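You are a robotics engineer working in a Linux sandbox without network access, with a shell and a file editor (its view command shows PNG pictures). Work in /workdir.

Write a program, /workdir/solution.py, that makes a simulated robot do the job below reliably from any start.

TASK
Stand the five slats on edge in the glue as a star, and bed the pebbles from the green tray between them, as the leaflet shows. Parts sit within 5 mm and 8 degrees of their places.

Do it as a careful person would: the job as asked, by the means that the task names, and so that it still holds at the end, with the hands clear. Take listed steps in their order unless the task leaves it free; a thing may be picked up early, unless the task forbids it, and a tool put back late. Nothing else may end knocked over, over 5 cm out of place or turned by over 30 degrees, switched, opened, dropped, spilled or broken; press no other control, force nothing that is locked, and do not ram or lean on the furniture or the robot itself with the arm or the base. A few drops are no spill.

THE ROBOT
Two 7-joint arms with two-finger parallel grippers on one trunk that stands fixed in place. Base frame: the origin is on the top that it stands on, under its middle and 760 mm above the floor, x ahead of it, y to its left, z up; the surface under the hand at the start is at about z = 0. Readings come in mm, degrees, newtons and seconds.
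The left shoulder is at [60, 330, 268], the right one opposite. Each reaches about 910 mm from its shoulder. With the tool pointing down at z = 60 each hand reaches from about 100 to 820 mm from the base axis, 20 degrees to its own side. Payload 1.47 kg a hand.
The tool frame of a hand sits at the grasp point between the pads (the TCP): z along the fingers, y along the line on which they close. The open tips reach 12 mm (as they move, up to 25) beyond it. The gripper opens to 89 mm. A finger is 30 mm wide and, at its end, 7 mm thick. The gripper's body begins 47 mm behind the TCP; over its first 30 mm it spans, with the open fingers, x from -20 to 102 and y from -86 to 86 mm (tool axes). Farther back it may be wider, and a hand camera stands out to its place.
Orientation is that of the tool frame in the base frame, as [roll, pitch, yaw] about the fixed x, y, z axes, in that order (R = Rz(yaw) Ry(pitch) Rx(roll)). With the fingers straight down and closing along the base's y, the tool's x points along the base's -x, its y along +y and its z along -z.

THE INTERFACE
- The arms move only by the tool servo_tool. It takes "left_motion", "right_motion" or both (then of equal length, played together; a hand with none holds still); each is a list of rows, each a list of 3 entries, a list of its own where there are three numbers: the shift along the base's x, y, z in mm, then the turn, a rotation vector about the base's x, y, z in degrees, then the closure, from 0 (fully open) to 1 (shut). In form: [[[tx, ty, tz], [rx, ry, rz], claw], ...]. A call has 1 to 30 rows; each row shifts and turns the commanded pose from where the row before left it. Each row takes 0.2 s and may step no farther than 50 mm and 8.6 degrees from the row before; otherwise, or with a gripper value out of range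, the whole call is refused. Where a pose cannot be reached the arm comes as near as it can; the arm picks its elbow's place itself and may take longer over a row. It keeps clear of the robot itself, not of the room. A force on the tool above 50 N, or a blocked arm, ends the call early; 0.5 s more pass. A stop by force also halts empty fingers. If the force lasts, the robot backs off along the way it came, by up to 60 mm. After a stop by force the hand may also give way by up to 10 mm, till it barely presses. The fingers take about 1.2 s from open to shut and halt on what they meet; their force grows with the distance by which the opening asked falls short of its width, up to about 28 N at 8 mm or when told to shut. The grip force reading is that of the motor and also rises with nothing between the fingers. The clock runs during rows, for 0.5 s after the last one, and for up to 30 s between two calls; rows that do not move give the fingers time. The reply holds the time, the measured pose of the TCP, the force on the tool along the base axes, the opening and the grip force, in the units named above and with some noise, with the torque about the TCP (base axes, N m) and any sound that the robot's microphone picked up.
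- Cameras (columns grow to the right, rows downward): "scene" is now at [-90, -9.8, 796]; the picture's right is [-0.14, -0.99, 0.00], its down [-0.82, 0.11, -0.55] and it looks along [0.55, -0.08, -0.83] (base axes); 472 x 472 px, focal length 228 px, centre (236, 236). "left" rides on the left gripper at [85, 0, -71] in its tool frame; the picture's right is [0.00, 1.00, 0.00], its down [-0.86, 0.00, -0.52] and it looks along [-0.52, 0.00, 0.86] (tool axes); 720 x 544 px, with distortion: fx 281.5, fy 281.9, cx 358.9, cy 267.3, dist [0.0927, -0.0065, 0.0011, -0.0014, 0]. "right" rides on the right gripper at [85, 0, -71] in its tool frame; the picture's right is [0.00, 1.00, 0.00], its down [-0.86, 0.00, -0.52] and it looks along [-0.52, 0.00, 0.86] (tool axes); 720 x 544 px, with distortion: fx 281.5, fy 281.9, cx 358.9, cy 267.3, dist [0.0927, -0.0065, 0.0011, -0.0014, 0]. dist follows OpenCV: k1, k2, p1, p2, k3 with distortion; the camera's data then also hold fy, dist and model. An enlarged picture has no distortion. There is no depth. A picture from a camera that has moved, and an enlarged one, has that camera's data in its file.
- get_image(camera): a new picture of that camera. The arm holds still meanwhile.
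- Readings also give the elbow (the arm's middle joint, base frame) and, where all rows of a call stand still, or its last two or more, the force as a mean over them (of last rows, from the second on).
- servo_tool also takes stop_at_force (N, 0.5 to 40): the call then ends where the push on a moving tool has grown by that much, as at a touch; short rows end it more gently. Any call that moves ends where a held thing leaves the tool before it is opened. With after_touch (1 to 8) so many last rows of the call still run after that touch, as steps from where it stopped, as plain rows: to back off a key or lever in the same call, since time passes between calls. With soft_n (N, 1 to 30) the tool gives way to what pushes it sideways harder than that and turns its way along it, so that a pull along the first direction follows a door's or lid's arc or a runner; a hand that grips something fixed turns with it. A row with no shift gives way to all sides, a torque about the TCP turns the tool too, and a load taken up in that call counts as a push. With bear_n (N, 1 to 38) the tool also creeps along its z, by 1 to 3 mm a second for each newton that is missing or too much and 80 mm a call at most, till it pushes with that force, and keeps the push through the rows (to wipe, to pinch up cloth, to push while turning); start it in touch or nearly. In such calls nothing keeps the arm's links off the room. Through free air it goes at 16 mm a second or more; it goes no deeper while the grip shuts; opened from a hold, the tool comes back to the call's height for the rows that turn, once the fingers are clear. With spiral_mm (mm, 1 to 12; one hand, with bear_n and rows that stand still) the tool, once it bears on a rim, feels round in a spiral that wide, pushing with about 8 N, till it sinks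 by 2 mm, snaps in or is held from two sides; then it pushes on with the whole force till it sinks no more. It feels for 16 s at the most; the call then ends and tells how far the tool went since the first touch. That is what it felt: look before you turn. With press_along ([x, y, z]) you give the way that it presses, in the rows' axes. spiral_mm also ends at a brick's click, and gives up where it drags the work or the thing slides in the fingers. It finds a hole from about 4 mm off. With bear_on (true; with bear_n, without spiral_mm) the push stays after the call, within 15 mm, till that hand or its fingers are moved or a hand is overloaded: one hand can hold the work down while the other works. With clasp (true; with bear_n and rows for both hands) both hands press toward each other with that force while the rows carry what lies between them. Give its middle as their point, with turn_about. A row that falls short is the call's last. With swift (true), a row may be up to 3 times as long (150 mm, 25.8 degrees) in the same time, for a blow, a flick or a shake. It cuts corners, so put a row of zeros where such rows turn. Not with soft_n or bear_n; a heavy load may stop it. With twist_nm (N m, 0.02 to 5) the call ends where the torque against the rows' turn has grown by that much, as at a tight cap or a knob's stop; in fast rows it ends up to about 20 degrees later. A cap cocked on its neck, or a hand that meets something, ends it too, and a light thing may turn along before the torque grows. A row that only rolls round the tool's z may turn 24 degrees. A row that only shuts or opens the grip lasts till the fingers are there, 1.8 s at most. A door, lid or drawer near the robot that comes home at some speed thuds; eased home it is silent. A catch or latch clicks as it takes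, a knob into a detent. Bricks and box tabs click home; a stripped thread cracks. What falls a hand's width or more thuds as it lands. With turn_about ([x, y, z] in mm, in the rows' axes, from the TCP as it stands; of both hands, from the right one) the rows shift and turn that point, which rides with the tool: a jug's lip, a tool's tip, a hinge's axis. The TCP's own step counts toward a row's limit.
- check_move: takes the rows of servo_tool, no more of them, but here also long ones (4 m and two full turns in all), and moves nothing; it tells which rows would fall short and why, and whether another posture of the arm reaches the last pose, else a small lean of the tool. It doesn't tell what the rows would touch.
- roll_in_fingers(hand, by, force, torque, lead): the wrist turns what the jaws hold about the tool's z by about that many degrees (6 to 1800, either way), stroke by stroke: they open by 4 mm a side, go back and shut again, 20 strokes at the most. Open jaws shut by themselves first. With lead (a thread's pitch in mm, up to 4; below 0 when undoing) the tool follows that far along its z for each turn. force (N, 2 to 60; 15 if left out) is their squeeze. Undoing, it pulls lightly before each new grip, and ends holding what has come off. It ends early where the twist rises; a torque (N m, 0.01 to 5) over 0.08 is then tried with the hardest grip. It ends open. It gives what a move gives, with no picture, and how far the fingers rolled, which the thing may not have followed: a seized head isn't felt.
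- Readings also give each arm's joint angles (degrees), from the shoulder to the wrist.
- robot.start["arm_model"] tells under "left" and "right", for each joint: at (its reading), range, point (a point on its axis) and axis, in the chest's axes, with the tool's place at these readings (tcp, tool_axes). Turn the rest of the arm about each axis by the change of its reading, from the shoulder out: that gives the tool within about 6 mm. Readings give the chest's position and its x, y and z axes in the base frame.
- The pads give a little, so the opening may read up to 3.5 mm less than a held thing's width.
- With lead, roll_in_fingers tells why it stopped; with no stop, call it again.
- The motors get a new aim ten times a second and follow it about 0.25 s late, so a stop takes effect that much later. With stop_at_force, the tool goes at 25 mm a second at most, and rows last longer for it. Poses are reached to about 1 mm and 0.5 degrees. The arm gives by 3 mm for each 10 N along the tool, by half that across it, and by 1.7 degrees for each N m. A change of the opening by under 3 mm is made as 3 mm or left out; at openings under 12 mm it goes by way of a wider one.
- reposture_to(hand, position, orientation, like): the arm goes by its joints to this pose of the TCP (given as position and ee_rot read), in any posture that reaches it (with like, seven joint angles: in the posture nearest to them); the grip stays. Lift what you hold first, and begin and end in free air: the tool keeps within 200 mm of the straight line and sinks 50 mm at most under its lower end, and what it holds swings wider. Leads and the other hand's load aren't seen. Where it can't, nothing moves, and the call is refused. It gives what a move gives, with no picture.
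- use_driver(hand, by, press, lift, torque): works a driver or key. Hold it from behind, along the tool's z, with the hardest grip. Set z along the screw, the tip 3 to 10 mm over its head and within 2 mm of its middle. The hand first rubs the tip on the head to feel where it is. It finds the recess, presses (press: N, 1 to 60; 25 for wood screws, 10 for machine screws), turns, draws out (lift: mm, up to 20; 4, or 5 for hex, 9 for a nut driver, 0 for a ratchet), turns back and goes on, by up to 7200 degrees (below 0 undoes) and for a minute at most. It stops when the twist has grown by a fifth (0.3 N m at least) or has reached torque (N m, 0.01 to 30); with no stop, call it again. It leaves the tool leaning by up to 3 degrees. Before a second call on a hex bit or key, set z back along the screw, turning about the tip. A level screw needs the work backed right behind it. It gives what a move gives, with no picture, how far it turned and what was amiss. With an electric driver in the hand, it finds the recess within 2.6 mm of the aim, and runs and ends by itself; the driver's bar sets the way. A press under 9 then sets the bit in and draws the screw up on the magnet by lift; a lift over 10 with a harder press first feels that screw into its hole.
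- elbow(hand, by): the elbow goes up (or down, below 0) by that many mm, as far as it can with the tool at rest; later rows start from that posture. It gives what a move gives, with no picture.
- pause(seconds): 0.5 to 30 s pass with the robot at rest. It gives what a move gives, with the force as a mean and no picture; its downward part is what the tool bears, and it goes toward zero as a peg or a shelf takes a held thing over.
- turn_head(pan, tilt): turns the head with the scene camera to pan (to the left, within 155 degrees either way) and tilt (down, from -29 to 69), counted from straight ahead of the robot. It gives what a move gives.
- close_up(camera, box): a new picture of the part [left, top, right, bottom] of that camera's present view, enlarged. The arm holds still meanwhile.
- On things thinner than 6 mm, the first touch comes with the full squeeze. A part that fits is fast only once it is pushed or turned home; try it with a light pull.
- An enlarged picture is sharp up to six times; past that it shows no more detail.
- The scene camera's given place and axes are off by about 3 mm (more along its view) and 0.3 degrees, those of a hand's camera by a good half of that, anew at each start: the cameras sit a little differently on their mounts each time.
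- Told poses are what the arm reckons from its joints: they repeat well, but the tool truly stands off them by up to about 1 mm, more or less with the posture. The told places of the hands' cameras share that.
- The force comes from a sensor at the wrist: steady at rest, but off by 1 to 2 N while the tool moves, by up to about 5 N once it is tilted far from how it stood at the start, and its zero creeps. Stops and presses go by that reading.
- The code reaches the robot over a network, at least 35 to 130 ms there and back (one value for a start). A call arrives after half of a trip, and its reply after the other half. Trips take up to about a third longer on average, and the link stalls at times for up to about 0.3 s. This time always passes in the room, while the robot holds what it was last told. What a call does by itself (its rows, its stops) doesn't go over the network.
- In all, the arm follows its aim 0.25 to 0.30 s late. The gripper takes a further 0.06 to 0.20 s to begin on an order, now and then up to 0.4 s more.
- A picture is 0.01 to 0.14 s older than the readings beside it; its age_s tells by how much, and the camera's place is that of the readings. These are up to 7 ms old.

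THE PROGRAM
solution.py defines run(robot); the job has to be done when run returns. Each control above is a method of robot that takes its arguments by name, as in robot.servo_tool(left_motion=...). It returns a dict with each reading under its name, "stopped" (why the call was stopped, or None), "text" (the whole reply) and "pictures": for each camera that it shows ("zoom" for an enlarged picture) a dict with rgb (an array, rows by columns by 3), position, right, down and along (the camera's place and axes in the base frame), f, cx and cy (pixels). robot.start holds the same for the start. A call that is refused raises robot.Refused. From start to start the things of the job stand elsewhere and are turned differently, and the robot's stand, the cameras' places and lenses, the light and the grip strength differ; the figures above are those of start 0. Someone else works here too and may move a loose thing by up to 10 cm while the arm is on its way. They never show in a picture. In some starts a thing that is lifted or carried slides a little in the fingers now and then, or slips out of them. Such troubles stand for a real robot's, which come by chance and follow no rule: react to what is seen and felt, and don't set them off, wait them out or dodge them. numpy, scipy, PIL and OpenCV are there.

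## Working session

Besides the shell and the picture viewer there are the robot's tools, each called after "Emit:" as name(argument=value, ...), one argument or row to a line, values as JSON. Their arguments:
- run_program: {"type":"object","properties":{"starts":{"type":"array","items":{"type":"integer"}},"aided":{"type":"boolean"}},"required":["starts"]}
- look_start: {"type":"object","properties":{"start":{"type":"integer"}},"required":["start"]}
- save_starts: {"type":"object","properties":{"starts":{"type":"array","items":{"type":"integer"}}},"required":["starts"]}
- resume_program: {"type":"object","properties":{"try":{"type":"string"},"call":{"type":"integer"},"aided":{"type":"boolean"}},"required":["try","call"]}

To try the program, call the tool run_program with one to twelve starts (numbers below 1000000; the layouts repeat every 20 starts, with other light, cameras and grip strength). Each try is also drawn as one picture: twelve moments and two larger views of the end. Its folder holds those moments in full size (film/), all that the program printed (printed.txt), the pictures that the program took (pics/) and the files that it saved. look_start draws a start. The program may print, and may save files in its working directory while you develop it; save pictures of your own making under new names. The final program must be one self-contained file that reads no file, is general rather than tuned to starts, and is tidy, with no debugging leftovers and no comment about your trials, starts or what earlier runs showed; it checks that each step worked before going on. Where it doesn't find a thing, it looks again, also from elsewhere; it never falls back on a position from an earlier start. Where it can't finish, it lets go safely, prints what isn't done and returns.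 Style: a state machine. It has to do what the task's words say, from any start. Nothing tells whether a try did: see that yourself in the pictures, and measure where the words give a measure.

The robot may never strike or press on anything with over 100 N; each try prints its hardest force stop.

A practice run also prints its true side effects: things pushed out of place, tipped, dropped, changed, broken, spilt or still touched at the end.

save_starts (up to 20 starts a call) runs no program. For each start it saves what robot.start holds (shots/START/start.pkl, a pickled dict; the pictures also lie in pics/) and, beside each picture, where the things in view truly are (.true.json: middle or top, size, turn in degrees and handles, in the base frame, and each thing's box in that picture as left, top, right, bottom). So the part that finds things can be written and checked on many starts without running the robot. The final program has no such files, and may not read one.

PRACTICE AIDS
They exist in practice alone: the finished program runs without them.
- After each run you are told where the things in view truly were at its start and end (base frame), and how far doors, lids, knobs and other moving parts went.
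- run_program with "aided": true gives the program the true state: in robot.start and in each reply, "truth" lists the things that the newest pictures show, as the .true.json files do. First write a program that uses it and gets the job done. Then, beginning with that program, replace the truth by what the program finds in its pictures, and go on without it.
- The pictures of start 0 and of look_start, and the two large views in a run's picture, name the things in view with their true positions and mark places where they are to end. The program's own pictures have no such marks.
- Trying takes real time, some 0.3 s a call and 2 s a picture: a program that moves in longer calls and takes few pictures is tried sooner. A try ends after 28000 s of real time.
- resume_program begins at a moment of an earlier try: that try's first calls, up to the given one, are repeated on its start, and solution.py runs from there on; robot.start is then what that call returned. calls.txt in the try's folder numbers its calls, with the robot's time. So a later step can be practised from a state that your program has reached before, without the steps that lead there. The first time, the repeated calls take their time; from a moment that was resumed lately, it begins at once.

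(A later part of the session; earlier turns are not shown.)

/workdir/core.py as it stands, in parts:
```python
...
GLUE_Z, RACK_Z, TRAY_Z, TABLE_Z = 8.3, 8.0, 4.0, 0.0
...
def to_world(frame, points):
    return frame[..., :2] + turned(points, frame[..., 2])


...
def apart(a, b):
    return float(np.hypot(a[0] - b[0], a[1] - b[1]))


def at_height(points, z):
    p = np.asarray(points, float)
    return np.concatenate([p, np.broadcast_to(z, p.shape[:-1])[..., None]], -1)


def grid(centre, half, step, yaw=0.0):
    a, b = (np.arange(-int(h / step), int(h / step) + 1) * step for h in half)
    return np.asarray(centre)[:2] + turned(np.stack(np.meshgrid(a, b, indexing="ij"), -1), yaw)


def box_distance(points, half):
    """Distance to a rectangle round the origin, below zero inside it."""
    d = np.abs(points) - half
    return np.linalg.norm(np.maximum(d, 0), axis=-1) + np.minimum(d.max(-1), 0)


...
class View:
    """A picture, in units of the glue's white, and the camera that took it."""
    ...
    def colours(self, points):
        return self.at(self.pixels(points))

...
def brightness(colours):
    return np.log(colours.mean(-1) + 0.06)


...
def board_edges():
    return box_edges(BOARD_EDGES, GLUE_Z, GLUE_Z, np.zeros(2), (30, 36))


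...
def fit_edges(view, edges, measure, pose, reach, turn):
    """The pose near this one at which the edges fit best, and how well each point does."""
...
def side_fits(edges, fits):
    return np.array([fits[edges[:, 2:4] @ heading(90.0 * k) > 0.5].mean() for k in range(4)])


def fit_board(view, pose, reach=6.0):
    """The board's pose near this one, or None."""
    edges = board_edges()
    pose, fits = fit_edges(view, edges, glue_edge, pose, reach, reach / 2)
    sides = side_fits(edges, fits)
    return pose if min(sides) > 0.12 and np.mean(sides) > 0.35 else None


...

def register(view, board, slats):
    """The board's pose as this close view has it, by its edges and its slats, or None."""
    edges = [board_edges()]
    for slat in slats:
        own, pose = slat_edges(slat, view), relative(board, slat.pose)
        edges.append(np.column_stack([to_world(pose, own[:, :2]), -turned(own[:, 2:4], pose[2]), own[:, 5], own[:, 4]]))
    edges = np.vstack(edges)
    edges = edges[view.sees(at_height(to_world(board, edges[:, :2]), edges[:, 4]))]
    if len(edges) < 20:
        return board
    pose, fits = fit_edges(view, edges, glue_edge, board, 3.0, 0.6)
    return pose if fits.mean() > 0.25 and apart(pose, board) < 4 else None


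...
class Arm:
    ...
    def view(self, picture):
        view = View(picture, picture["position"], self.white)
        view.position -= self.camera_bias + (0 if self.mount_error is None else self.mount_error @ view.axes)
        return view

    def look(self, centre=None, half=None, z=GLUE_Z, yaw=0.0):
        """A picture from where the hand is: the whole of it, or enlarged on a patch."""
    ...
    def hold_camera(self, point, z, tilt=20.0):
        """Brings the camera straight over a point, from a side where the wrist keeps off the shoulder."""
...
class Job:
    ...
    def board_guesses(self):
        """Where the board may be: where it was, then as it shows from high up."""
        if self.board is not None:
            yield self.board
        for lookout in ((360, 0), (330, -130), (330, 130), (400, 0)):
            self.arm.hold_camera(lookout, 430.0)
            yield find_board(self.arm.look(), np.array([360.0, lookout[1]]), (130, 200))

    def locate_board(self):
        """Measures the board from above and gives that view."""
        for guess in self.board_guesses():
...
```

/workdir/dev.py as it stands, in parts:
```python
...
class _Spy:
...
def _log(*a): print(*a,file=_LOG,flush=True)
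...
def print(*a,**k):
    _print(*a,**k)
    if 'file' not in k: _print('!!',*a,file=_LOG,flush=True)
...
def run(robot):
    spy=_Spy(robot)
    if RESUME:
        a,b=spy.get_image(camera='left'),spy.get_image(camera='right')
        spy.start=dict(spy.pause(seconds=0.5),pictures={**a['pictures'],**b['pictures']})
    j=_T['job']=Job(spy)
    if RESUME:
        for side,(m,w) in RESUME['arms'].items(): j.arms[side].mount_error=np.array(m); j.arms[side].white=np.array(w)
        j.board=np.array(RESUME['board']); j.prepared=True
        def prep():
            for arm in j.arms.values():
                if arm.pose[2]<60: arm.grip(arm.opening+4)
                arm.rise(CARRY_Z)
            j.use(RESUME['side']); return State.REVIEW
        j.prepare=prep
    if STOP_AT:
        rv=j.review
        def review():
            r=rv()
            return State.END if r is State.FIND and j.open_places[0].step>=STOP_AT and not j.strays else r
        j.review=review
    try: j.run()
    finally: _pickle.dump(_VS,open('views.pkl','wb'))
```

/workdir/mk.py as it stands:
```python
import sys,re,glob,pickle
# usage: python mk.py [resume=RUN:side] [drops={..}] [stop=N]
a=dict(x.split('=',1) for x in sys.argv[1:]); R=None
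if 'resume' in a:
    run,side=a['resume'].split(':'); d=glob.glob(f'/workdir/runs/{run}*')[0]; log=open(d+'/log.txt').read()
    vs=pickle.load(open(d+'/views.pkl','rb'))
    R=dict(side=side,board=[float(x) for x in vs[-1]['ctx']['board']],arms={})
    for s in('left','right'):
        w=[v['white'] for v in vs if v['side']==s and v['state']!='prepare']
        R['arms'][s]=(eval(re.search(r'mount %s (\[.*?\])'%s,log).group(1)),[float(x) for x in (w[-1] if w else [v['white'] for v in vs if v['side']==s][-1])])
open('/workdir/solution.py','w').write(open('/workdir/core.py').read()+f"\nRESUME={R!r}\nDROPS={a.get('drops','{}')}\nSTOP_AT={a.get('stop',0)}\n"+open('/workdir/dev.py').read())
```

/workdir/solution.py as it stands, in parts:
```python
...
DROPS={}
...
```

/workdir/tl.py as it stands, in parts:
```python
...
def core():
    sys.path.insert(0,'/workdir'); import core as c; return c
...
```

```bash
cd /workdir && for r in 017_start9 017_start10 020_start18 020_start16; do echo == $r; grep -E "review \(|plan \(|!!" runs/$r/log.txt | sed -E 's/.*review \([0-9.]+\) board (\[[^]]*\]).*/      B \1/; s/^[0-9]+ t[0-9]+ p[0-9]+ plan \([0-9.]+\)//' | paste -sd' ' | sed 's/      B/\n B/g' | cut -c1-170 | tail -n +6; done
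```

```text
== 017_start9
 B [358.46, -95.48, 1.55]  slat grasp [0.0, 0.0, 0.0] w 8.0 10.0 6.0 cost 1.3 to [-50.1, -37.6, 38.0] shift [-1.8, -1.1] room 27.6 
 B [358.61, -95.52, 1.54]  red grasp [10.0, -0.5, 0.0] w 24.1 4.5 4.0 cost 1.5 to [42.6, 0.0, 0.0] shift [1.0, 0.5] room 1.0 
 B [357.62, -95.09, 1.43]  red grasp [-0.4, 0.1, 260.0] w 28.9 4.5 4.0 cost 0.1 to ASIDE shift [448.6, -402.3, 4.5] room 14.0 
 B [357.97, -95.08, 1.45]  red grasp [-15.8, 2.4, 170.0] w 23.8 4.5 4.0 cost 2.9 to [-42.6, 0.0, 0.0] shift [-0.6, -0.9] room 1.2 
 B [357.97, -95.25, 1.6]  tan grasp [0.2, 7.0, 85.0] w 28.9 4.5 4.0 cost 1.4 to [75.2, 19.8, -110.0] shift [1.1, -0.0] room 0.6 
 B [357.75, -95.49, 1.71]  tan grasp [0.2, -7.0, 275.0] w 28.7 4.5 4.0 cost 0.7 to [-75.2, 19.8, -70.0] shift [0.0, -0.0] room 1.1 !! PICK: the tan part does not show whe
 B [357.86, -95.37, 1.65]  tan grasp [0.2, -7.0, 275.0] w 28.7 4.5 4.0 cost 0.6 to [-75.2, 19.8, -70.0] shift [0.0, -0.0] room 1.1 
 B [357.85, -95.14, 1.55]  tan grasp [0.0, 0.2, 350.0] w 23.5 4.5 4.0 cost 2.0 to [75.2, -19.8, -70.0] shift [1.1, -0.0] room 0.5 
 B [357.91, -95.03, 1.61]  tan grasp [-0.4, -0.1, 280.0] w 28.5 4.5 1.8 cost 5.0 to ASIDE shift [456.3, -402.9, -10.0] room 21.0 
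 B [358.1, -95.31, 1.68]  tan grasp [0.1, -0.3, 190.0] w 24.6 4.5 4.0 cost 1.6 to [-75.2, -19.8, -110.0] shift [-1.1, 0.0] room 0.8 
 B [358.49, -94.92, 1.77]  black grasp [16.9, 1.8, 5.0] w 20.9 4.5 4.0 cost 2.9 to [20.3, -42.6, -75.5] shift [0.9, -0.6] room 0.8 
 B [358.43, -94.75, 1.83]  black grasp [-0.4, -10.0, 270.0] w 26.2 4.5 4.0 cost 6.5 to ASIDE shift [456.3, -402.9, -22.6] room 21.9 
 B [358.43, -94.75, 1.8]  black grasp [-16.8, -2.8, 190.0] w 19.8 4.5 4.0 cost 4.7 to [-20.3, 42.6, -75.5] shift [-0.9, 0.6] room 1.0 
 B [358.43, -94.75, 1.83]  black grasp [-14.9, 1.8, 175.0] w 20.9 4.5 4.0 cost 5.1 to [20.3, 42.6, -104.5] shift [1.0, 0.5] room 0.0 
 B [358.77, -94.91, 1.77]  black grasp [-0.4, 0.0, 270.0] w 26.2 4.5 4.0 cost 0.0 to ASIDE shift [456.3, -402.9, -14.0] room 23.1 
 B [358.37, -94.69, 1.83]  black grasp [14.3, -4.7, 340.0] w 21.3 4.5 4.0 cost 11.0 to [-20.3, -42.6, -104.5] shift [1.5, -2.7] room -0.9 !! SET_DOWN: the black part came
 B [359.35, -93.34, 2.29]  black grasp [16.6, -3.8, 345.0] w 20.7 4.5 4.0 cost 7.9 to [-20.3, -42.6, -104.5] shift [-0.1, -2.2] room 0.5 !! SET_DOWN: the black part came 
 B [360.26, -91.88, 2.63]  black grasp [17.0, 0.4, 0.0] w 20.8 4.5 4.0 cost 9.6 to [-20.3, -42.6, -104.5] shift [-3.1, 0.1] room -0.6 
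 B [360.18, -91.8, 2.6]  grey grasp [-5.7, -8.2, 235.0] w 22.0 4.5 4.0 cost 1.0 to [45.5, 60.8, -144.5] shift [0.6, 0.9] room 1.3 
 B [360.11, -92.23, 2.67]  grey grasp [-6.4, 7.7, 130.0] w 22.8 4.5 4.0 cost 0.9 to [-45.5, 60.8, -35.5] shift [0.0, 0.0] room 0.9 
 B [360.12, -92.41, 2.56]  grey grasp [7.8, -9.1, 490.0] w 22.8 4.5 4.0 cost 0.9 to [45.5, -60.8, -35.5] shift [0.0, 0.0] room 1.6 
 B [359.85, -91.56, 2.53]  grey grasp [6.9, 9.8, 55.0] w 22.0 4.5 4.0 cost 0.7 to [-45.5, -60.8, -144.5] shift [-0.0, 0.0] room 2.0 
 B [360.27, -91.42, 2.69] 
 B [360.21, -91.48, 2.67] !! The star is complete.
== 017_start10
 B [358.37, -45.81, 1.9]  slat grasp [0.0, 0.0, 0.0] w 8.0 10.0 6.0 cost 1.3 to [-50.1, -37.6, 38.0] shift [-1.8, -1.1] room 28.5 
 B [358.73, -45.69, 1.78]  red grasp [10.0, -0.5, 0.0] w 24.1 4.5 4.0 cost 1.5 to [42.6, 0.0, 0.0] shift [1.0, 0.5] room 0.9 
 B [358.91, -45.08, 1.92]  red grasp [-0.4, 0.1, 260.0] w 28.9 4.5 4.0 cost 0.1 to ASIDE shift [451.7, -362.0, 4.3] room 14.6 
 B [359.02, -45.04, 1.9]  red grasp [-10.0, 0.4, 175.0] w 24.0 4.5 4.0 cost 0.8 to [-42.6, 0.0, 0.0] shift [-1.0, -0.5] room 1.3 
 B [359.37, -45.14, 2.07]  tan grasp [0.2, 7.0, 85.0] w 28.9 4.5 4.0 cost 1.5 to [75.2, 19.8, -110.0] shift [1.1, -0.0] room 1.6 
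 B [359.47, -45.29, 2.0] !! FIND: no slat part is to be found 
 B [358.98, -45.86, 1.8] !! FIND: no slat part is to be found 
 B [358.95, -45.98, 1.94]  tan grasp [1.3, -9.9, 280.0] w 28.5 4.5 4.0 cost 0.8 to [-75.2, 19.8, -70.0] shift [0.0, 0.0] room 1.6 !! PICK: the tan part does not show wher
 B [358.93, -45.07, 2.03]  tan grasp [1.3, -9.9, 280.0] w 28.5 4.5 4.0 cost 0.8 to [-75.2, 19.8, -70.0] shift [0.0, 0.0] room 1.5 
 B [359.44, -44.93, 1.97]  tan grasp [0.0, 0.2, 350.0] w 23.5 4.5 4.0 cost 1.2 to [75.2, -19.8, -70.0] shift [0.6, 0.9] room 0.8 
 B [358.99, -45.12, 1.97]  tan grasp [-0.4, -0.1, 280.0] w 28.5 4.5 1.8 cost 3.7 to ASIDE shift [463.7, -362.0, -10.2] room 25.9 
 B [359.15, -44.94, 1.97]  tan grasp [0.0, 0.2, 350.0] w 23.5 4.5 4.0 cost 0.4 to [-75.2, -19.8, -110.0] shift [0.0, 0.0] room 5.4 !! SET_DOWN: the tan part came to rest 
 B [360.1, -44.34, 2.23]  tan grasp [6.9, -1.0, 350.0] w 23.5 4.5 4.0 cost 0.6 to [-75.2, -19.8, -110.0] shift [-0.0, -0.0] room 12.4 !! SET_DOWN: the tan part came to re
 B [360.63, -44.0, 2.32]  tan grasp [3.9, 0.9, 200.0] w 25.1 4.5 4.0 cost 0.9 to [-75.2, -19.8, -110.0] shift [0.0, 0.0] room 2.0 !! SET_DOWN: the tan part came to rest 1
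 B [361.59, -42.33, 2.5]  tan grasp [5.7, -8.2, 305.0] w 26.9 4.5 4.0 cost 2.2 to [-75.2, -19.8, -110.0] shift [-0.5, 1.0] room 1.1 
 B [362.02, -42.4, 2.4]  black grasp [16.0, -0.9, 355.0] w 20.9 4.5 4.0 cost 3.8 to [-20.3, -42.6, -104.5] shift [-1.9, -1.0] room 0.8 
 B [362.13, -42.17, 2.46]  black grasp [3.9, 0.8, 10.0] w 21.0 4.5 4.0 cost 6.4 to ASIDE shift [463.7, -362.0, -67.8] room 34.6 
 B [362.23, -41.88, 2.52]  black grasp [16.7, 3.1, 190.0] w 20.9 4.5 4.0 cost 4.7 to [20.3, -42.6, -75.5] shift [0.9, -0.6] room -0.1 
 B [362.33, -41.61, 2.5]  black grasp [-16.8, -2.8, 190.0] w 19.8 4.5 4.0 cost 5.1 to [-20.3, 42.6, -75.5] shift [0.6, 0.9] room 0.6 
 B [362.34, -41.82, 2.45]  black grasp [-0.4, 0.0, 270.0] w 26.2 4.5 4.0 cost 0.0 to ASIDE shift [447.7, -314.0, -14.1] room 22.7 !! PICK: the black part does not show wh
 B [362.35, -41.94, 2.54]  black grasp [-0.4, 0.0, 270.0] w 26.2 4.5 4.0 cost 0.0 to ASIDE shift [447.7, -314.0, -14.1] room 22.5 
 B [362.04, -41.95, 2.5]  black grasp [-14.9, 1.8, 175.0] w 20.9 4.5 4.0 cost 7.6 to [20.3, 42.6, -104.5] shift [2.0, 1.0] room -0.4 
 B [361.93, -42.03, 2.46]  grey grasp [-7.7, -9.2, 230.0] w 21.8 4.5 4.0 cost 1.3 to [45.5, 60.8, -144.5] shift [-0.0, 0.0] room 1.5 
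 B [361.94, -42.24, 2.5]  grey grasp [-6.8, 9.9, 125.0] w 22.9 4.5 4.0 cost 1.4 to [-45.5, 60.8, -35.5] shift [-0.5, 1.0] room 1.4 
 B [362.06, -42.41, 2.44]  grey grasp [5.0, 13.1, 70.0] w 22.2 4.5 4.0 cost 1.7 to [-45.5, -60.8, -144.5] shift [-1.0, -0.5] room 1.7 
 B [362.59, -42.67, 2.5]  grey grasp [5.8, -8.1, 305.0] w 22.9 4.5 4.0 cost 0.8 to [45.5, -60.8, -35.5] shift [0.5, -1.0] room 1.5 
 B [362.44, -41.95, 2.58] 
 B [362.09, -41.85, 2.46] !! Not done: the slat part at [-50.0, -38.0] on the board.
== 020_start18
 B [357.26, -45.46, 1.77]  slat grasp [0.0, 0.0, 0.0] w 8.0 10.0 6.0 cost 0.1 to [-50.1, -37.6, 38.0] shift [-2.4, -1.1] room 28.5 
 B [357.37, -45.4, 1.71]  red grasp [10.0, -0.5, 0.0] w 24.1 4.5 4.0 cost 1.6 to [42.6, 0.0, 0.0] shift [1.1, -0.0] room 0.8 
 B [357.72, -45.68, 1.74]  red grasp [-0.4, 0.1, 260.0] w 28.9 4.5 4.0 cost 0.1 to ASIDE shift [450.2, -362.5, 4.5] room 14.4 
 B [357.66, -45.89, 1.72]  red grasp [-12.0, 0.6, 175.0] w 24.0 4.5 4.0 cost 1.4 to [-42.6, 0.0, 0.0] shift [-0.6, -0.9] room 1.3 
 B [358.28, -45.65, 1.78]  tan grasp [-1.0, -6.9, 265.0] w 28.9 4.5 4.0 cost 0.2 to [-75.2, 19.8, -70.0] shift [0.0, -0.0] room 3.2 
 B [358.3, -45.28, 1.63]  tan grasp [-1.1, 6.9, 95.0] w 28.7 4.5 4.0 cost 0.4 to [75.2, 19.8, -110.0] shift [0.0, 0.0] room 2.2 
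 B [358.19, -45.45, 1.65]  tan grasp [0.1, -0.4, 15.0] w 24.9 4.5 4.0 cost 3.3 to [-75.2, -19.8, -110.0] shift [-2.2, 0.1] room 0.6 
 B [358.85, -45.09, 1.55]  tan grasp [-0.4, -0.1, 280.0] w 28.5 4.5 1.8 cost 1.8 to ASIDE shift [458.2, -362.5, -10.5] room 21.9 
 B [358.75, -45.05, 1.68]  tan grasp [5.9, 10.5, 60.0] w 28.0 4.5 4.0 cost 2.2 to [75.2, -19.8, -70.0] shift [0.0, 0.0] room 1.3 
 B [358.4, -44.83, 1.62]  black grasp [16.9, 1.8, 5.0] w 20.9 4.5 4.0 cost 2.9 to [20.3, -42.6, -75.5] shift [1.1, -0.0] room 0.7 
 B [358.43, -44.62, 1.62]  black grasp [-0.4, -10.0, 270.0] w 26.2 4.5 4.0 cost 5.7 to ASIDE shift [462.2, -362.5, -22.9] room 25.9 
 B [358.48, -44.54, 1.66]  black grasp [-14.9, 1.8, 175.0] w 20.9 4.5 4.0 cost 3.8 to [20.3, 42.6, -104.5] shift [1.0, 0.5] room 0.7 
 B [358.38, -44.94, 1.63]  black grasp [16.6, -3.8, 345.0] w 20.7 4.5 4.0 cost 5.0 to [-20.3, -42.6, -104.5] shift [-0.6, -0.9] room 0.3 
 B [358.88, -44.36, 1.69]  black grasp [-0.4, 0.0, 270.0] w 26.2 4.5 4.0 cost 0.0 to ASIDE shift [446.2, -314.5, -14.2] room 22.6 
 B [358.65, -44.36, 1.8]  black grasp [-16.8, -2.8, 190.0] w 19.8 4.5 4.0 cost 5.9 to [-20.3, 42.6, -75.5] shift [-0.9, 0.6] room 0.2 
 B [358.83, -44.39, 1.69]  grey grasp [-6.5, -7.6, 230.0] w 21.8 4.5 4.0 cost 1.1 to [45.5, 60.8, -144.5] shift [0.0, 1.1] room 1.7 
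 B [358.8, -44.91, 1.57]  grey grasp [-5.6, 8.3, 125.0] w 22.9 4.5 4.0 cost 0.9 to [-45.5, 60.8, -35.5] shift [0.0, 1.1] room 1.8 
 B [358.88, -44.93, 1.58]  grey grasp [5.7, 15.0, 70.0] w 22.1 4.5 4.0 cost 2.2 to [-45.5, -60.8, -144.5] shift [-0.0, 0.0] room 1.1 
 B [359.38, -44.36, 1.65]  grey grasp [7.8, -9.1, 310.0] w 22.8 4.5 4.0 cost 0.8 to [45.5, -60.8, -35.5] shift [0.0, 0.0] room 1.6 
 B [359.11, -43.91, 1.76] 
 B [359.23, -44.15, 1.67] !! The star is complete.
== 020_start16
 B [357.19, -46.04, 1.61]  slat grasp [0.0, 0.0, 0.0] w 8.0 10.0 6.0 cost 0.0 to [-50.1, -37.6, 38.0] shift [-1.8, -1.1] room 28.3 
 B [357.25, -45.6, 1.76]  red grasp [12.0, 0.5, 5.0] w 24.3 4.5 4.0 cost 2.3 to [42.6, 0.0, 0.0] shift [-0.0, -1.1] room 1.6 
 B [358.27, -46.39, 1.65]  red grasp [-0.4, 0.1, 260.0] w 28.9 4.5 4.0 cost 0.1 to ASIDE shift [451.0, -363.4, 4.3] room 14.7 
 B [358.42, -46.39, 1.63]  red grasp [-12.0, 0.6, 175.0] w 24.0 4.5 4.0 cost 1.4 to [-42.6, 0.0, 0.0] shift [-0.6, -0.9] room 1.5 
 B [358.75, -46.08, 1.68]  tan grasp [-0.4, 4.0, 90.0] w 28.8 4.5 4.0 cost 0.4 to [75.2, 19.8, -110.0] shift [0.0, 0.0] room 1.1 
 B [358.42, -46.32, 1.73]  tan grasp [1.3, -9.9, 280.0] w 28.5 4.5 4.0 cost 0.8 to [-75.2, 19.8, -70.0] shift [0.0, 0.0] room 2.2 
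 B [359.0, -46.7, 1.62]  tan grasp [0.0, 0.2, 350.0] w 23.5 4.5 4.0 cost 1.8 to [75.2, -19.8, -70.0] shift [0.9, -0.6] room 0.4 
 B [358.82, -46.25, 1.65]  tan grasp [-0.4, -0.1, 280.0] w 28.5 4.5 1.8 cost 1.9 to ASIDE shift [458.2, -363.4, -10.6] room 21.5 
 B [358.64, -46.1, 1.67]  tan grasp [5.9, -10.5, 300.0] w 27.3 4.5 4.0 cost 2.9 to [-75.2, -19.8, -110.0] shift [-0.0, 0.0] room 0.9 
 B [358.8, -46.21, 1.65]  black grasp [16.9, 1.8, 5.0] w 20.9 4.5 4.0 cost 3.9 to [20.3, -42.6, -75.5] shift [0.9, -0.6] room 0.2 
 B [359.08, -45.31, 1.62]  black grasp [-0.4, -10.0, 270.0] w 26.2 4.5 4.0 cost 6.8 to ASIDE shift [459.0, -363.4, -22.8] room 23.0 
 B [358.92, -45.56, 1.72]  black grasp [-14.9, 1.8, 175.0] w 20.9 4.5 4.0 cost 5.0 to [20.3, 42.6, -104.5] shift [1.2, 1.9] room 0.6 
 B [358.94, -45.33, 1.68]  black grasp [15.6, -3.6, 345.0] w 21.0 4.5 4.0 cost 6.2 to [-20.3, -42.6, -104.5] shift [-1.2, -1.9] room 0.0 
 B [359.08, -45.03, 1.74]  black grasp [-0.4, 0.0, 270.0] w 26.2 4.5 4.0 cost 0.0 to ASIDE shift [458.2, -363.4, -14.2] room 24.0 
 B [358.74, -45.06, 1.74]  black grasp [-16.8, -2.8, 190.0] w 19.8 4.5 4.0 cost 6.5 to [-20.3, 42.6, -75.5] shift [-1.1, 0.0] room 0.0 
 B [359.71, -45.15, 1.68]  grey grasp [-7.7, -9.2, 230.0] w 21.8 4.5 4.0 cost 1.4 to [45.5, 60.8, -144.5] shift [0.0, 0.0] room 1.2 
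 B [359.61, -45.51, 1.75]  grey grasp [-6.4, 7.7, 130.0] w 22.8 4.5 4.0 cost 1.1 to [-45.5, 60.8, -35.5] shift [0.6, 0.9] room 1.1 
 B [359.47, -46.03, 1.67]  grey grasp [7.0, -9.8, 485.0] w 22.9 4.5 4.0 cost 1.0 to [45.5, -60.8, -35.5] shift [0.0, 0.0] room 1.6 
 B [359.86, -45.56, 1.72]  grey grasp [6.4, 7.7, 50.0] w 21.8 4.5 4.0 cost 0.7 to [-45.5, -60.8, -144.5] shift [-0.0, -0.0] room 1.0 
 B [359.41, -45.48, 1.86] 
 B [359.79, -45.2, 1.86] !! The star is complete.
```

Emit:
look_start(
  start=0,
)

```text
time: 0.0
left_position: [451.3, 103.3, 239.0]
left_ee_rot: [180.0, 0.0, -179.9]
left_force: [0.0, 0.0, 0.0]
left_wrist_torque: [0.0, 0.0, 0.0]
left_opening: 88.9
left_grip_force: 0.0
left_joint angles: [26.8, -3.6, 3.2, 119.2, 0.3, 64.4, -150.1]
left_elbow: [89.1, 311.9, 564.1]
right_position: [492.8, -417.0, 291.0]
right_ee_rot: [-180.0, 0.0, 180.0]
right_force: [0.0, 0.0, 0.0]
right_wrist_torque: [0.0, 0.0, 0.0]
right_opening: 88.9
right_grip_force: 0.2
right_joint angles: [-55.0, -9.7, 40.5, 114.3, 6.5, 73.1, 163.3]
right_elbow: [82.0, -302.0, 564.0]
chest position: [0.2, -0.0, 268.1]
chest axes: [[1.0, 0.0, 0.0], [0.0, 1.0, 0.0], [0.0, 0.0, 1.0]]
head pan, tilt: [-7.9, 56.3]
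pictures: runs/021_start0/pics/000_scene.png, runs/021_start0/pics/000_right.png, runs/021_start0/pics/000_left.png
```

View /workdir/start0/pics/000_left.png

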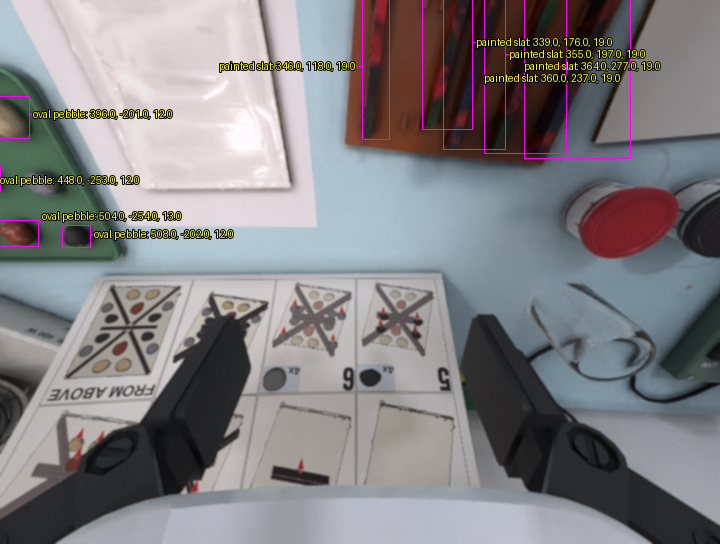

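```bash
cd /workdir && python - <<'E'
s=open('core.py').read()
a=s.index('def fit_board('); b=s.index('def register(')
s=s[:a]+'''def rim_shows(view, pose):
    """How well the board's rim, a thin dark line, shows on the worst of its sides, from 0 to 1."""
    edges = board_edges()
    across = np.arange(-4.0, 10.1, 0.5)
    points = to_world(pose, edges[:, None, :2] + across[:, None] * edges[:, None, 2:4])
    shade = brightness(view.colours(at_height(points, GLUE_Z)))
    dip = np.minimum(shade[:, across < 1].max(1), shade[:, across > 4].max(1)) - shade[:, np.abs(across - 1) < 3].min(1)
    return side_fits(edges, np.tanh(dip.clip(0) / 0.1))


def fit_board(view, pose, reach=6.0):
    """The board's pose near this one, or None."""
    edges = board_edges()
    pose, fits = fit_edges(view, edges, glue_edge, pose, reach, reach / 2)
    sides = side_fits(edges, fits)
    return pose if min(sides) > 0.12 and np.mean(sides) > 0.35 else None


def board_guesses(view, centre, half):
    guesses, step = [], 2.0
    reach = np.hypot(*half) + 125
    for yaw in np.arange(-60.0, 61.0, 2.0):
        points = grid(centre, (reach, reach), step, yaw)
        shade = brightness(view.colours(at_height(points, GLUE_Z)))
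        sides = []
        for axis, (across, along) in enumerate(((97, 75), (76, 95))):
            dip = np.minimum(*(np.roll(shade, k, axis) for k in (-3, 3))) - shade
            dip = np.tanh(ndimage.maximum_filter1d(dip, 3, axis).clip(0) / 0.06) * (shade > -0.8)
            dip = ndimage.uniform_filter1d(dip, int(2 * along / step) - 4, 1 - axis)
            sides += [np.roll(dip, side * round(across / step), axis) for side in (1, -1)]
        white = ndimage.uniform_filter(1.0 * (shade > -0.35), (int(180 / step), int(140 / step)))
        fits = (np.min(sides, 0) + np.mean(sides, 0)) * (white > 0.35) * (box_distance(points - centre, half) < 0)
        guesses.append((fits.max(), np.append(points.reshape(-1, 2)[fits.argmax()], yaw)))
    guesses.sort(key=lambda guess: -guess[0])
    return guesses


'''+s[b:]
open('core.py','w').write(s)
E
cat > t_fb2.py <<'E'
from tl import *
c=core(); import time
O=pickle.load(open('tmp/lookouts.pkl','rb'))
for run,name,p,pos,white,board,state in O:
    if run[:3] in('015','018'): continue
    v=c.View(p,pos,white); t=time.time()
    G=c.board_guesses(v,np.array([360.,round(pos[1]/130)*130]),(130,200) if state=='prepare' else (130,260))
    e=c.board_edges(); g=c.fit_edges(v,e,c.glue_edge,G[0][1],6.,3.)[0]
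    o=[x for x in G if c.apart(x[1],G[0][1])>15][0]
    print(run,name[:3],state[:4],'%.2f'%G[0][0],(G[0][1]-board).round(0),c.rim_shows(v,g).round(2),'| next %.2f'%o[0],(o[1]-board).round(),c.rim_shows(v,c.fit_edges(v,e,c.glue_edge,o[1],6.,3.)[0]).min().round(2),'paper',c.rim_shows(v,c.fit_edges(v,e,c.glue_edge,board+(0,-36,-1.3),6.,3.)[0]).min().round(2),flush=True)
E
python t_fb2.py
```

```text
014_start3 006 prep 1.83 [0. 0. 0.] [0.98 1.   0.86 0.86] | next 0.66 [  7. -14.  12.] 0.39 paper 0.15
014_start4 006 prep 1.87 [-1. -2. -2.] [0.99 1.   0.87 0.86] | next 0.58 [  8. -15.  14.] 0.32 paper 0.11
014_start4 019 prep 1.89 [-0.  0.  0.] [0.98 0.96 0.87 0.95] | next 0.52 [ 99.  -8. -18.] 0.19 paper 0.11
014_start4 178 find 1.00 [-1. -2.  1.] [0.94 0.65 0.67 0.99] | next 0.56 [ -34. -213.  -31.] 0.32 paper 0.15
014_start5 006 prep 1.84 [-1.  3.  0.] [0.99 1.   0.81 0.84] | next 0.59 [  7. -10.  14.] 0.33 paper 0.15
014_start5 166 find 0.77 [-2. -1.  0.] [0.9  0.5  0.61 0.99] | next 0.49 [ -32. -214.  -34.] 0.34 paper 0.15
017_start0 005 prep 1.84 [-1.  1.  0.] [0.98 1.   0.79 0.81] | next 0.54 [ -8. -14.  14.] 0.28 paper 0.06
017_start0 230 find 0.80 [-2. -2.  0.] [0.91 0.55 0.59 0.98] | next 0.48 [   2. -202.  -14.] 0.17 paper 0.15
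017_start1 006 prep 1.82 [-3. -2.  1.] [0.99 0.99 0.78 0.82] | next 0.68 [  6. -15.  13.] 0.4 paper 0.16
017_start1 240 find 0.78 [-0. -1. -1.] [0.91 0.57 0.58 0.97] | next 0.69 [96. -3. -5.] 0.37 paper 0.16
017_start10 006 prep 1.87 [-3. -1.  0.] [0.99 1.   0.86 0.87] | next 0.59 [  6. -16.  14.] 0.26 paper 0.1
017_start10 177 find 0.92 [-3.  1. -0.] [0.94 0.63 0.74 0.98] | next 0.60 [ -33. -218.  -36.] 0.27 paper 0.15
017_start2 006 prep 1.86 [-2. -3.  1.] [0.99 1.   0.85 0.89] | next 0.49 [-1. 13. 23.] 0.24 paper 0.11
017_start2 186 find 0.89 [-1.  3.  0.] [0.94 0.62 0.71 1.  ] | next 0.60 [ -31. -216.  -34.] 0.28 paper 0.15
017_start3 006 prep 1.85 [0. 0. 0.] [0.99 1.   0.86 0.88] | next 0.56 [ -5. -20.  18.] 0.3 paper 0.13
017_start4 006 prep 1.85 [-2. -0.  0.] [0.99 1.   0.88 0.86] | next 0.57 [  8. -15.  14.] 0.3 paper 0.11
017_start4 019 prep 1.90 [-0. -2.  0.] [0.98 0.95 0.89 0.94] | next 0.51 [101.  -8. -18.] 0.21 paper 0.1
017_start4 185 find 0.94 [-2. -1. -1.] [0.96 0.7  0.65 0.99] | next 0.46 [ -13. -189.  -47.] 0.22 paper 0.15
017_start6 006 prep 1.79 [-1. -0.  0.] [0.99 0.92 0.76 0.92] | next 0.56 [-10. -14.  14.] 0.32 paper 0.11
017_start9 006 prep 1.86 [-2.  3.  0.] [0.99 1.   0.86 0.84] | next 0.54 [ 98. -11. -16.] 0.15 paper 0.15
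017_start9 018 prep 1.89 [-1. -1.  0.] [0.98 0.98 0.86 0.92] | next 0.59 [-10. -14.  14.] 0.28 paper 0.11
017_start9 184 find 0.59 [ -94. -287.   -1.] [1.   0.17 0.49 0.71] | next 0.52 [  -1. -200.   -9.] 0.16 paper 0.36
019_start3 682 find 0.61 [101. -57.  -2.] [0.99 0.29 0.35 0.92] | next 0.59 [  2. -59.   2.] 0.44 paper 0.18
020_start12 006 prep 1.83 [-1.  1.  0.] [0.99 1.   0.8  0.84] | next 0.61 [  7. -13.  12.] 0.41 paper 0.09
020_start12 173 find 0.82 [-1. -0.  1.] [0.94 0.51 0.6  0.99] | next 0.54 [ -33. -218.  -35.] 0.25 paper 0.13
020_start14 006 prep 1.82 [-1.  1.  1.] [0.98 1.   0.77 0.8 ] | next 0.54 [ 10. -15.  15.] 0.3 paper 0.1
020_start14 013 prep 1.84 [-1. -1.  1.] [0.98 1.   0.8  0.8 ] | next 0.50 [ 11. -18.  17.] 0.3 paper 0.09
020_start14 183 find 0.72 [-1. -0.  1.] [0.92 0.47 0.51 0.94] | next 0.56 [95. -2. -5.] 0.25 paper 0.13
020_start15 005 prep 1.73 [-0. -3.  0.] [0.98 1.   0.79 0.75] | next 0.51 [ -8.  13. -16.] 0.28 paper 0.07
020_start15 176 find 0.59 [ -93. -287.   -2.] [1.   0.14 0.47 0.68] | next 0.54 [   3. -199.   -8.] 0.12 paper 0.16
020_start16 006 prep 1.86 [-1. -0.  0.] [0.99 1.   0.83 0.85] | next 0.65 [  6. -15.  12.] 0.42 paper 0.13
020_start16 019 prep 1.88 [-1.  0.  0.] [0.99 0.89 0.83 0.95] | next 0.55 [ -54. -190.  -20.] 0.26 paper 0.12
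020_start16 176 find 0.87 [-2. -1.  0.] [0.93 0.49 0.65 0.98] | next 0.52 [   2. -201.  -14.] 0.19 paper 0.14
020_start17 006 prep 1.84 [ 1. -4.  0.] [0.99 1.   0.77 0.84] | next 0.54 [ -8. -16.  16.] 0.26 paper 0.12
020_start17 178 find 0.83 [-0. -2.  0.] [0.91 0.55 0.59 0.99] | next 0.63 [96. -6. -6.] 0.33 paper 0.17
020_start18 006 prep 1.87 [-2. -0.  0.] [0.99 1.   0.85 0.87] | next 0.58 [  8. -17.  14.] 0.35 paper 0.12
020_start18 173 find 0.78 [-1. -2.  0.] [0.91 0.53 0.63 0.99] | next 0.53 [ -51. -224.  -50.] 0.3 paper 0.15
020_start20 006 prep 1.89 [-1. -1.  1.] [0.99 1.   0.89 0.9 ] | next 0.56 [  9. -18.  17.] 0.29 paper 0.11
020_start20 019 prep 1.91 [-1. -1.  1.] [0.99 0.95 0.9  0.96] | next 0.51 [ -16. -195.  -33.] 0.22 paper 0.11
020_start20 177 find 0.93 [-3. -0.  1.] [0.94 0.61 0.73 0.99] | next 0.52 [ -34. -219.  -35.] 0.19 paper 0.15
020_start21 006 prep 1.87 [-4.  1.  0.] [0.99 1.   0.85 0.88] | next 0.50 [106. -99. -46.] 0.19 paper 0.09
020_start21 173 find 0.87 [-1. -1.  0.] [0.91 0.56 0.64 0.99] | next 0.54 [ -34. -217.  -38.] 0.26 paper 0.13
```

```bash
cd /workdir && python - <<'E'
s=open('core.py').read()
a=s.index('def rim_shows('); b=s.index('def register(')
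s=s[:a]+'''def fit_board(view, pose):
    """The board's pose near this one, or None."""
    edges = board_edges()
    pose, fits = fit_edges(view, edges, glue_edge, pose, 6.0, 3.0)
    sides = side_fits(edges, fits)
    return pose if min(sides) > 0.18 and np.mean(sides) > 0.45 else None


def find_board(view, centre, half):
    """The board's rough pose in this region, or None: a white patch with a thin dark line round it."""
    best, step = (0.72, None), 2.0
    reach = np.hypot(*half) + 125
    for yaw in np.arange(-60.0, 61.0, 2.0):
        points = grid(centre, (reach, reach), step, yaw)
        shade = brightness(view.colours(at_height(points, GLUE_Z)))
        sides = []
        for axis, (across, along) in enumerate(((97, 75), (76, 95))):
            dip = np.minimum(*(np.roll(shade, k, axis) for k in (-3, 3))) - shade
            dip = np.tanh(ndimage.maximum_filter1d(dip, 3, axis).clip(0) / 0.06) * (shade > -0.8)
            dip = ndimage.uniform_filter1d(dip, int(2 * along / step) - 4, 1 - axis)
            sides += [np.roll(dip, side * round(across / step), axis) for side in (1, -1)]
        white = ndimage.uniform_filter(1.0 * (shade > -0.5), (int(180 / step), int(140 / step)))
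        fits = (np.min(sides, 0) + np.mean(sides, 0)) * (white > 0.25) * (box_distance(points - centre, half) < 0)
        if fits.max() > best[0]:
            best = fits.max(), np.append(points.reshape(-1, 2)[fits.argmax()], yaw)
    find_board.score = best[0]
    return best[1]


'''+s[b:]
s=s.replace('''            self.arm.hold_camera(lookout, 430.0)
            yield find_board(self.arm.look(), np.array([360.0, lookout[1]]), (130, 200))
''','''            self.arm.hold_camera(lookout, 430.0)
            board = find_board(self.arm.look(), np.array([360.0, lookout[1]]), (130, 200))
            if board is not None:
                yield board
''')
open('core.py','w').write(s)
E
cat > t_fb5.py <<'E'
from tl import *
c=core(); import time
K=pickle.load(open('tmp/reviews.pkl','rb'))
runs=sorted({k[0] for k in K})
for r in runs:
    ks=[k for k in K if k[0]==r]
    for run,dd,pos,white,b,side in (ks[len(ks)//2],ks[-1]):
        p=json.load(open(dd+'.json')); p={k:(np.array(x,float) if isinstance(x,list) else x) for k,x in p.items()}
        p['rgb']=cv2.imread(dd+'.png')[:,:,::-1].copy()
        v=c.View(p,pos,white); g=c.find_board(v,b[:2]+(11,7),(60,60))
        f=None if g is None else c.fit_board(v,g)
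        print(run,dd[-12:],'%.2f'%c.find_board.score,None if g is None else (g-b).round(1),None if f is None else (f-b).round(2))
O=pickle.load(open('tmp/lookouts.pkl','rb'))
for run,name,p,pos,white,board,state in O:
    if state!='prepare': continue
    v=c.View(p,pos,white); g=c.find_board(v,np.array([360.,round(pos[1]/130)*130]),(130,200))
    print(run[4:],'%.2f'%c.find_board.score,(g-board).round(0),end='; ')
E
python t_fb5.py
```

```text
015_start7 ics/266_zoom 1.20 [-2.7 -1.5  0.2] [0.04 0.04 0.03]
015_start7 ics/656_zoom 0.72 None None
017_start0 ics/354_zoom 1.28 [-2.8  0.5  0.2] [-0.01  0.03 -0.01]
017_start0 ics/771_zoom 0.72 None None
017_start1 ics/346_zoom 1.23 [-1.  -1.  -1.3] [ 0.03 -0.02 -0.05]
017_start1 ics/707_zoom 0.72 None None
017_start10 ics/367_zoom 1.06 [-2.5  0.   2. ] [-0.02 -0.    0.  ]
017_start10 ics/795_zoom 0.72 None None
017_start2 ics/325_zoom 1.13 [-2.5  0.   2.5] [ 0.01 -0.02 -0.06]
017_start2 ics/665_zoom 0.80 [-2.4 -2.   2.4] [ 0.01 -0.04 -0.02]
017_start3 ics/157_zoom 1.66 [-1.  -1.  -1.6] [ 0.06 -0.    0.08]
017_start3 ics/240_zoom 1.69 [-1.  -1.  -1.6] [-0.03 -0.08  0.02]
017_start4 ics/355_zoom 0.89 [-2.8  0.5  0.4] [ 0.08  0.06 -0.02]
017_start4 ics/689_zoom 0.72 None None
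017_start6 ics/171_zoom 1.58 [-0.8  0.6  0.4] [-0.02  0.04  0.03]
017_start6 ics/267_zoom 1.58 [-1.  -1.  -1.7] [-0.09 -0.03 -0.03]
017_start9 ics/353_zoom 1.05 [-2.7 -1.5  0.4] [ 0.04 -0.02  0.05]
017_start9 ics/721_zoom 0.72 None None
020_start12 ics/333_zoom 0.82 [-2.5  0.   2.8] [-0.02 -0.01 -0.05]
020_start12 ics/648_zoom 0.72 None None
020_start14 ics/343_zoom 0.74 [ 3.  -1.  -1.4] [ 0.03  0.01 -0.  ]
020_start14 ics/658_zoom 0.72 None None
020_start15 ics/364_zoom 0.95 [-2.7 -1.5  0.6] [ 0.04  0.04 -0.01]
020_start15 ics/690_zoom 0.72 None None
020_start16 ics/334_zoom 1.09 [-2.8  0.5  0.4] [-0.02  0.06 -0.04]
020_start16 ics/649_zoom 0.73 [-2.7 -1.5  0.1] [-0.02 -0.05 -0.03]
020_start17 ics/338_zoom 0.77 [ 5.  -1.  -1.5] [ 0.02  0.03 -0.02]
020_start17 ics/670_zoom 0.72 None None
020_start18 ics/338_zoom 0.95 [-2.8  0.5  0.4] [0.01 0.01 0.05]
020_start18 ics/652_zoom 0.72 None None
020_start20 ics/338_zoom 0.99 [-2.8  0.5  0.7] [-0.02 -0.02 -0.01]
020_start20 ics/648_zoom 0.77 [-2.8  0.5  0.6] [0.04 0.1  0.02]
020_start21 ics/331_zoom 1.01 [-2.8  0.5  0.3] [-0.02 -0.02 -0.05]
020_start21 ics/638_zoom 0.72 None None
start3 1.83 [0. 0. 0.]; start4 1.87 [-1. -2. -2.]; start4 1.89 [-0.  0.  0.]; start5 1.84 [-1.  3.  0.]; start4 1.85 [-2. -1.  1.]; start4 1.88 [-3. -0.  1.]; start5 1.81 [-1.  0.  0.]; start7 1.75 [-2. -2.  0.]; start0 1.84 [-1.  1.  0.]; start1 1.82 [-3. -2.  1.]; start10 1.87 [-3. -1.  0.]; start2 1.86 [-2. -3.  1.]; start3 1.85 [0. 0. 0.]; start4 1.85 [-2. -0.  0.]; start4 1.90 [-0. -2.  0.]; start6 1.79 [-1. -0.  0.]; start9 1.86 [-2.  3.  0.]; start9 1.89 [-1. -1.  0.]; start10 1.88 [-3. -4.  0.]; start3 1.84 [ 0. -0.  0.]; start6 1.78 [-3. -0.  0.]; start8 1.77 [-2. -3.  0.]; start12 1.83 [-1.  1.  0.]; start14 1.82 [-1.  1.  1.]; start14 1.84 [-1.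 -1.  1.]; start15 1.73 [-0. -3.  0.]; start16 1.86 [-1. -0.  0.]; start16 1.88 [-1.  0.  0.]; start17 1.84 [ 1. -4.  0.]; start18 1.87 [-2. -0.  0.]; start20 1.89 [-1. -1.  1.]; start20 1.91 [-1. -1.  1.]; start21 1.87 [-4.  1.  0.]; 
```

```bash
cd /workdir && sed -i 's/best, step = (0.72, None), 2.0/best, step = (0.4, None), 2.0/' core.py && python - <<'E'
from tl import *
c=core(); import time
K=pickle.load(open('tmp/reviews.pkl','rb'))
runs=sorted({k[0] for k in K})
for r in runs:
    ks=[k for k in K if k[0]==r]
    for run,dd,pos,white,b,side in (ks[-1],):
        p=json.load(open(dd+'.json')); p={k:(np.array(x,float) if isinstance(x,list) else x) for k,x in p.items()}
        p['rgb']=cv2.imread(dd+'.png')[:,:,::-1].copy()
        v=c.View(p,pos,white); g=c.find_board(v,b[:2]+(11,7),(60,60))
        f=None if g is None else c.fit_board(v,g)
        print(run,dd[-12:],'%.2f'%c.find_board.score,None if g is None else (g-b).round(1),None if f is None else (f-b).round(2))
E
```

```text
015_start7 ics/656_zoom 0.58 [-2.4 -2.   2.2] [-0.01  0.02  0.02]
017_start0 ics/771_zoom 0.69 [-2.8  0.5  0.2] [0.   0.03 0.03]
017_start1 ics/707_zoom 0.66 [-2.7 -1.5  0.7] [-0.01 -0.04 -0.04]
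017_start10 ics/795_zoom 0.66 [-2.8  0.5 -0.5] [ 0.03  0.02 -0.01]
017_start2 ics/665_zoom 0.80 [-2.4 -2.   2.4] [ 0.01 -0.04 -0.02]
017_start3 ics/240_zoom 1.69 [-1.  -1.  -1.6] [-0.03 -0.08  0.02]
017_start4 ics/689_zoom 0.54 [-10.4 -11.   38.3] None
017_start6 ics/267_zoom 1.58 [-1.  -1.  -1.7] [-0.09 -0.03 -0.03]
017_start9 ics/721_zoom 0.69 [ 1.6 -1.7  1.3] [0.05 0.04 0.01]
020_start12 ics/648_zoom 0.70 [-2.4 -2.   2.7] [0.04 0.05 0.01]
020_start14 ics/658_zoom 0.62 [-2.4 -2.   2.4] [-0.   -0.07 -0.1 ]
020_start15 ics/690_zoom 0.68 [-4.4 -2.1  2.5] [ 0.06 -0.03 -0.  ]
020_start16 ics/649_zoom 0.73 [-2.7 -1.5  0.1] [-0.02 -0.05 -0.03]
020_start17 ics/670_zoom 0.60 [ 5.  -1.  -1.5] [0.02 0.   0.03]
020_start18 ics/652_zoom 0.72 [-2.4 -2.   2.3] [-0.   -0.01 -0.  ]
020_start20 ics/648_zoom 0.77 [-2.8  0.5  0.6] [0.04 0.1  0.02]
020_start21 ics/638_zoom 0.70 [-2.8  0.5  0.3] [0.04 0.02 0.06]
```

```bash
cd /workdir && sed -i '/find_board.score = best\[0\]/d' core.py && python - <<'E'
s=open('dev.py').read()
s=s.replace("""    spy=_Spy(robot)
""","""    spy=_Spy(robot)
    if DROPS.get('rand'):
        rng=np.random.default_rng(int(robot.start['pictures']['left']['rgb'].sum())%100000)
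        DROPS[int(rng.integers(1,6))]=float(rng.uniform(0.05,1.0))
        for k in rng.choice(np.arange(8,27),DROPS['rand'],replace=False): DROPS[int(k)]=float(rng.uniform(0.05,1.0))
        _log('DROPS',DROPS)
""")
open('dev.py','w').write(s)
E
python mk.py 'drops={"rand":2}' && python -c "import solution" ; rm -f log.txt
```

```text
(no output)
```

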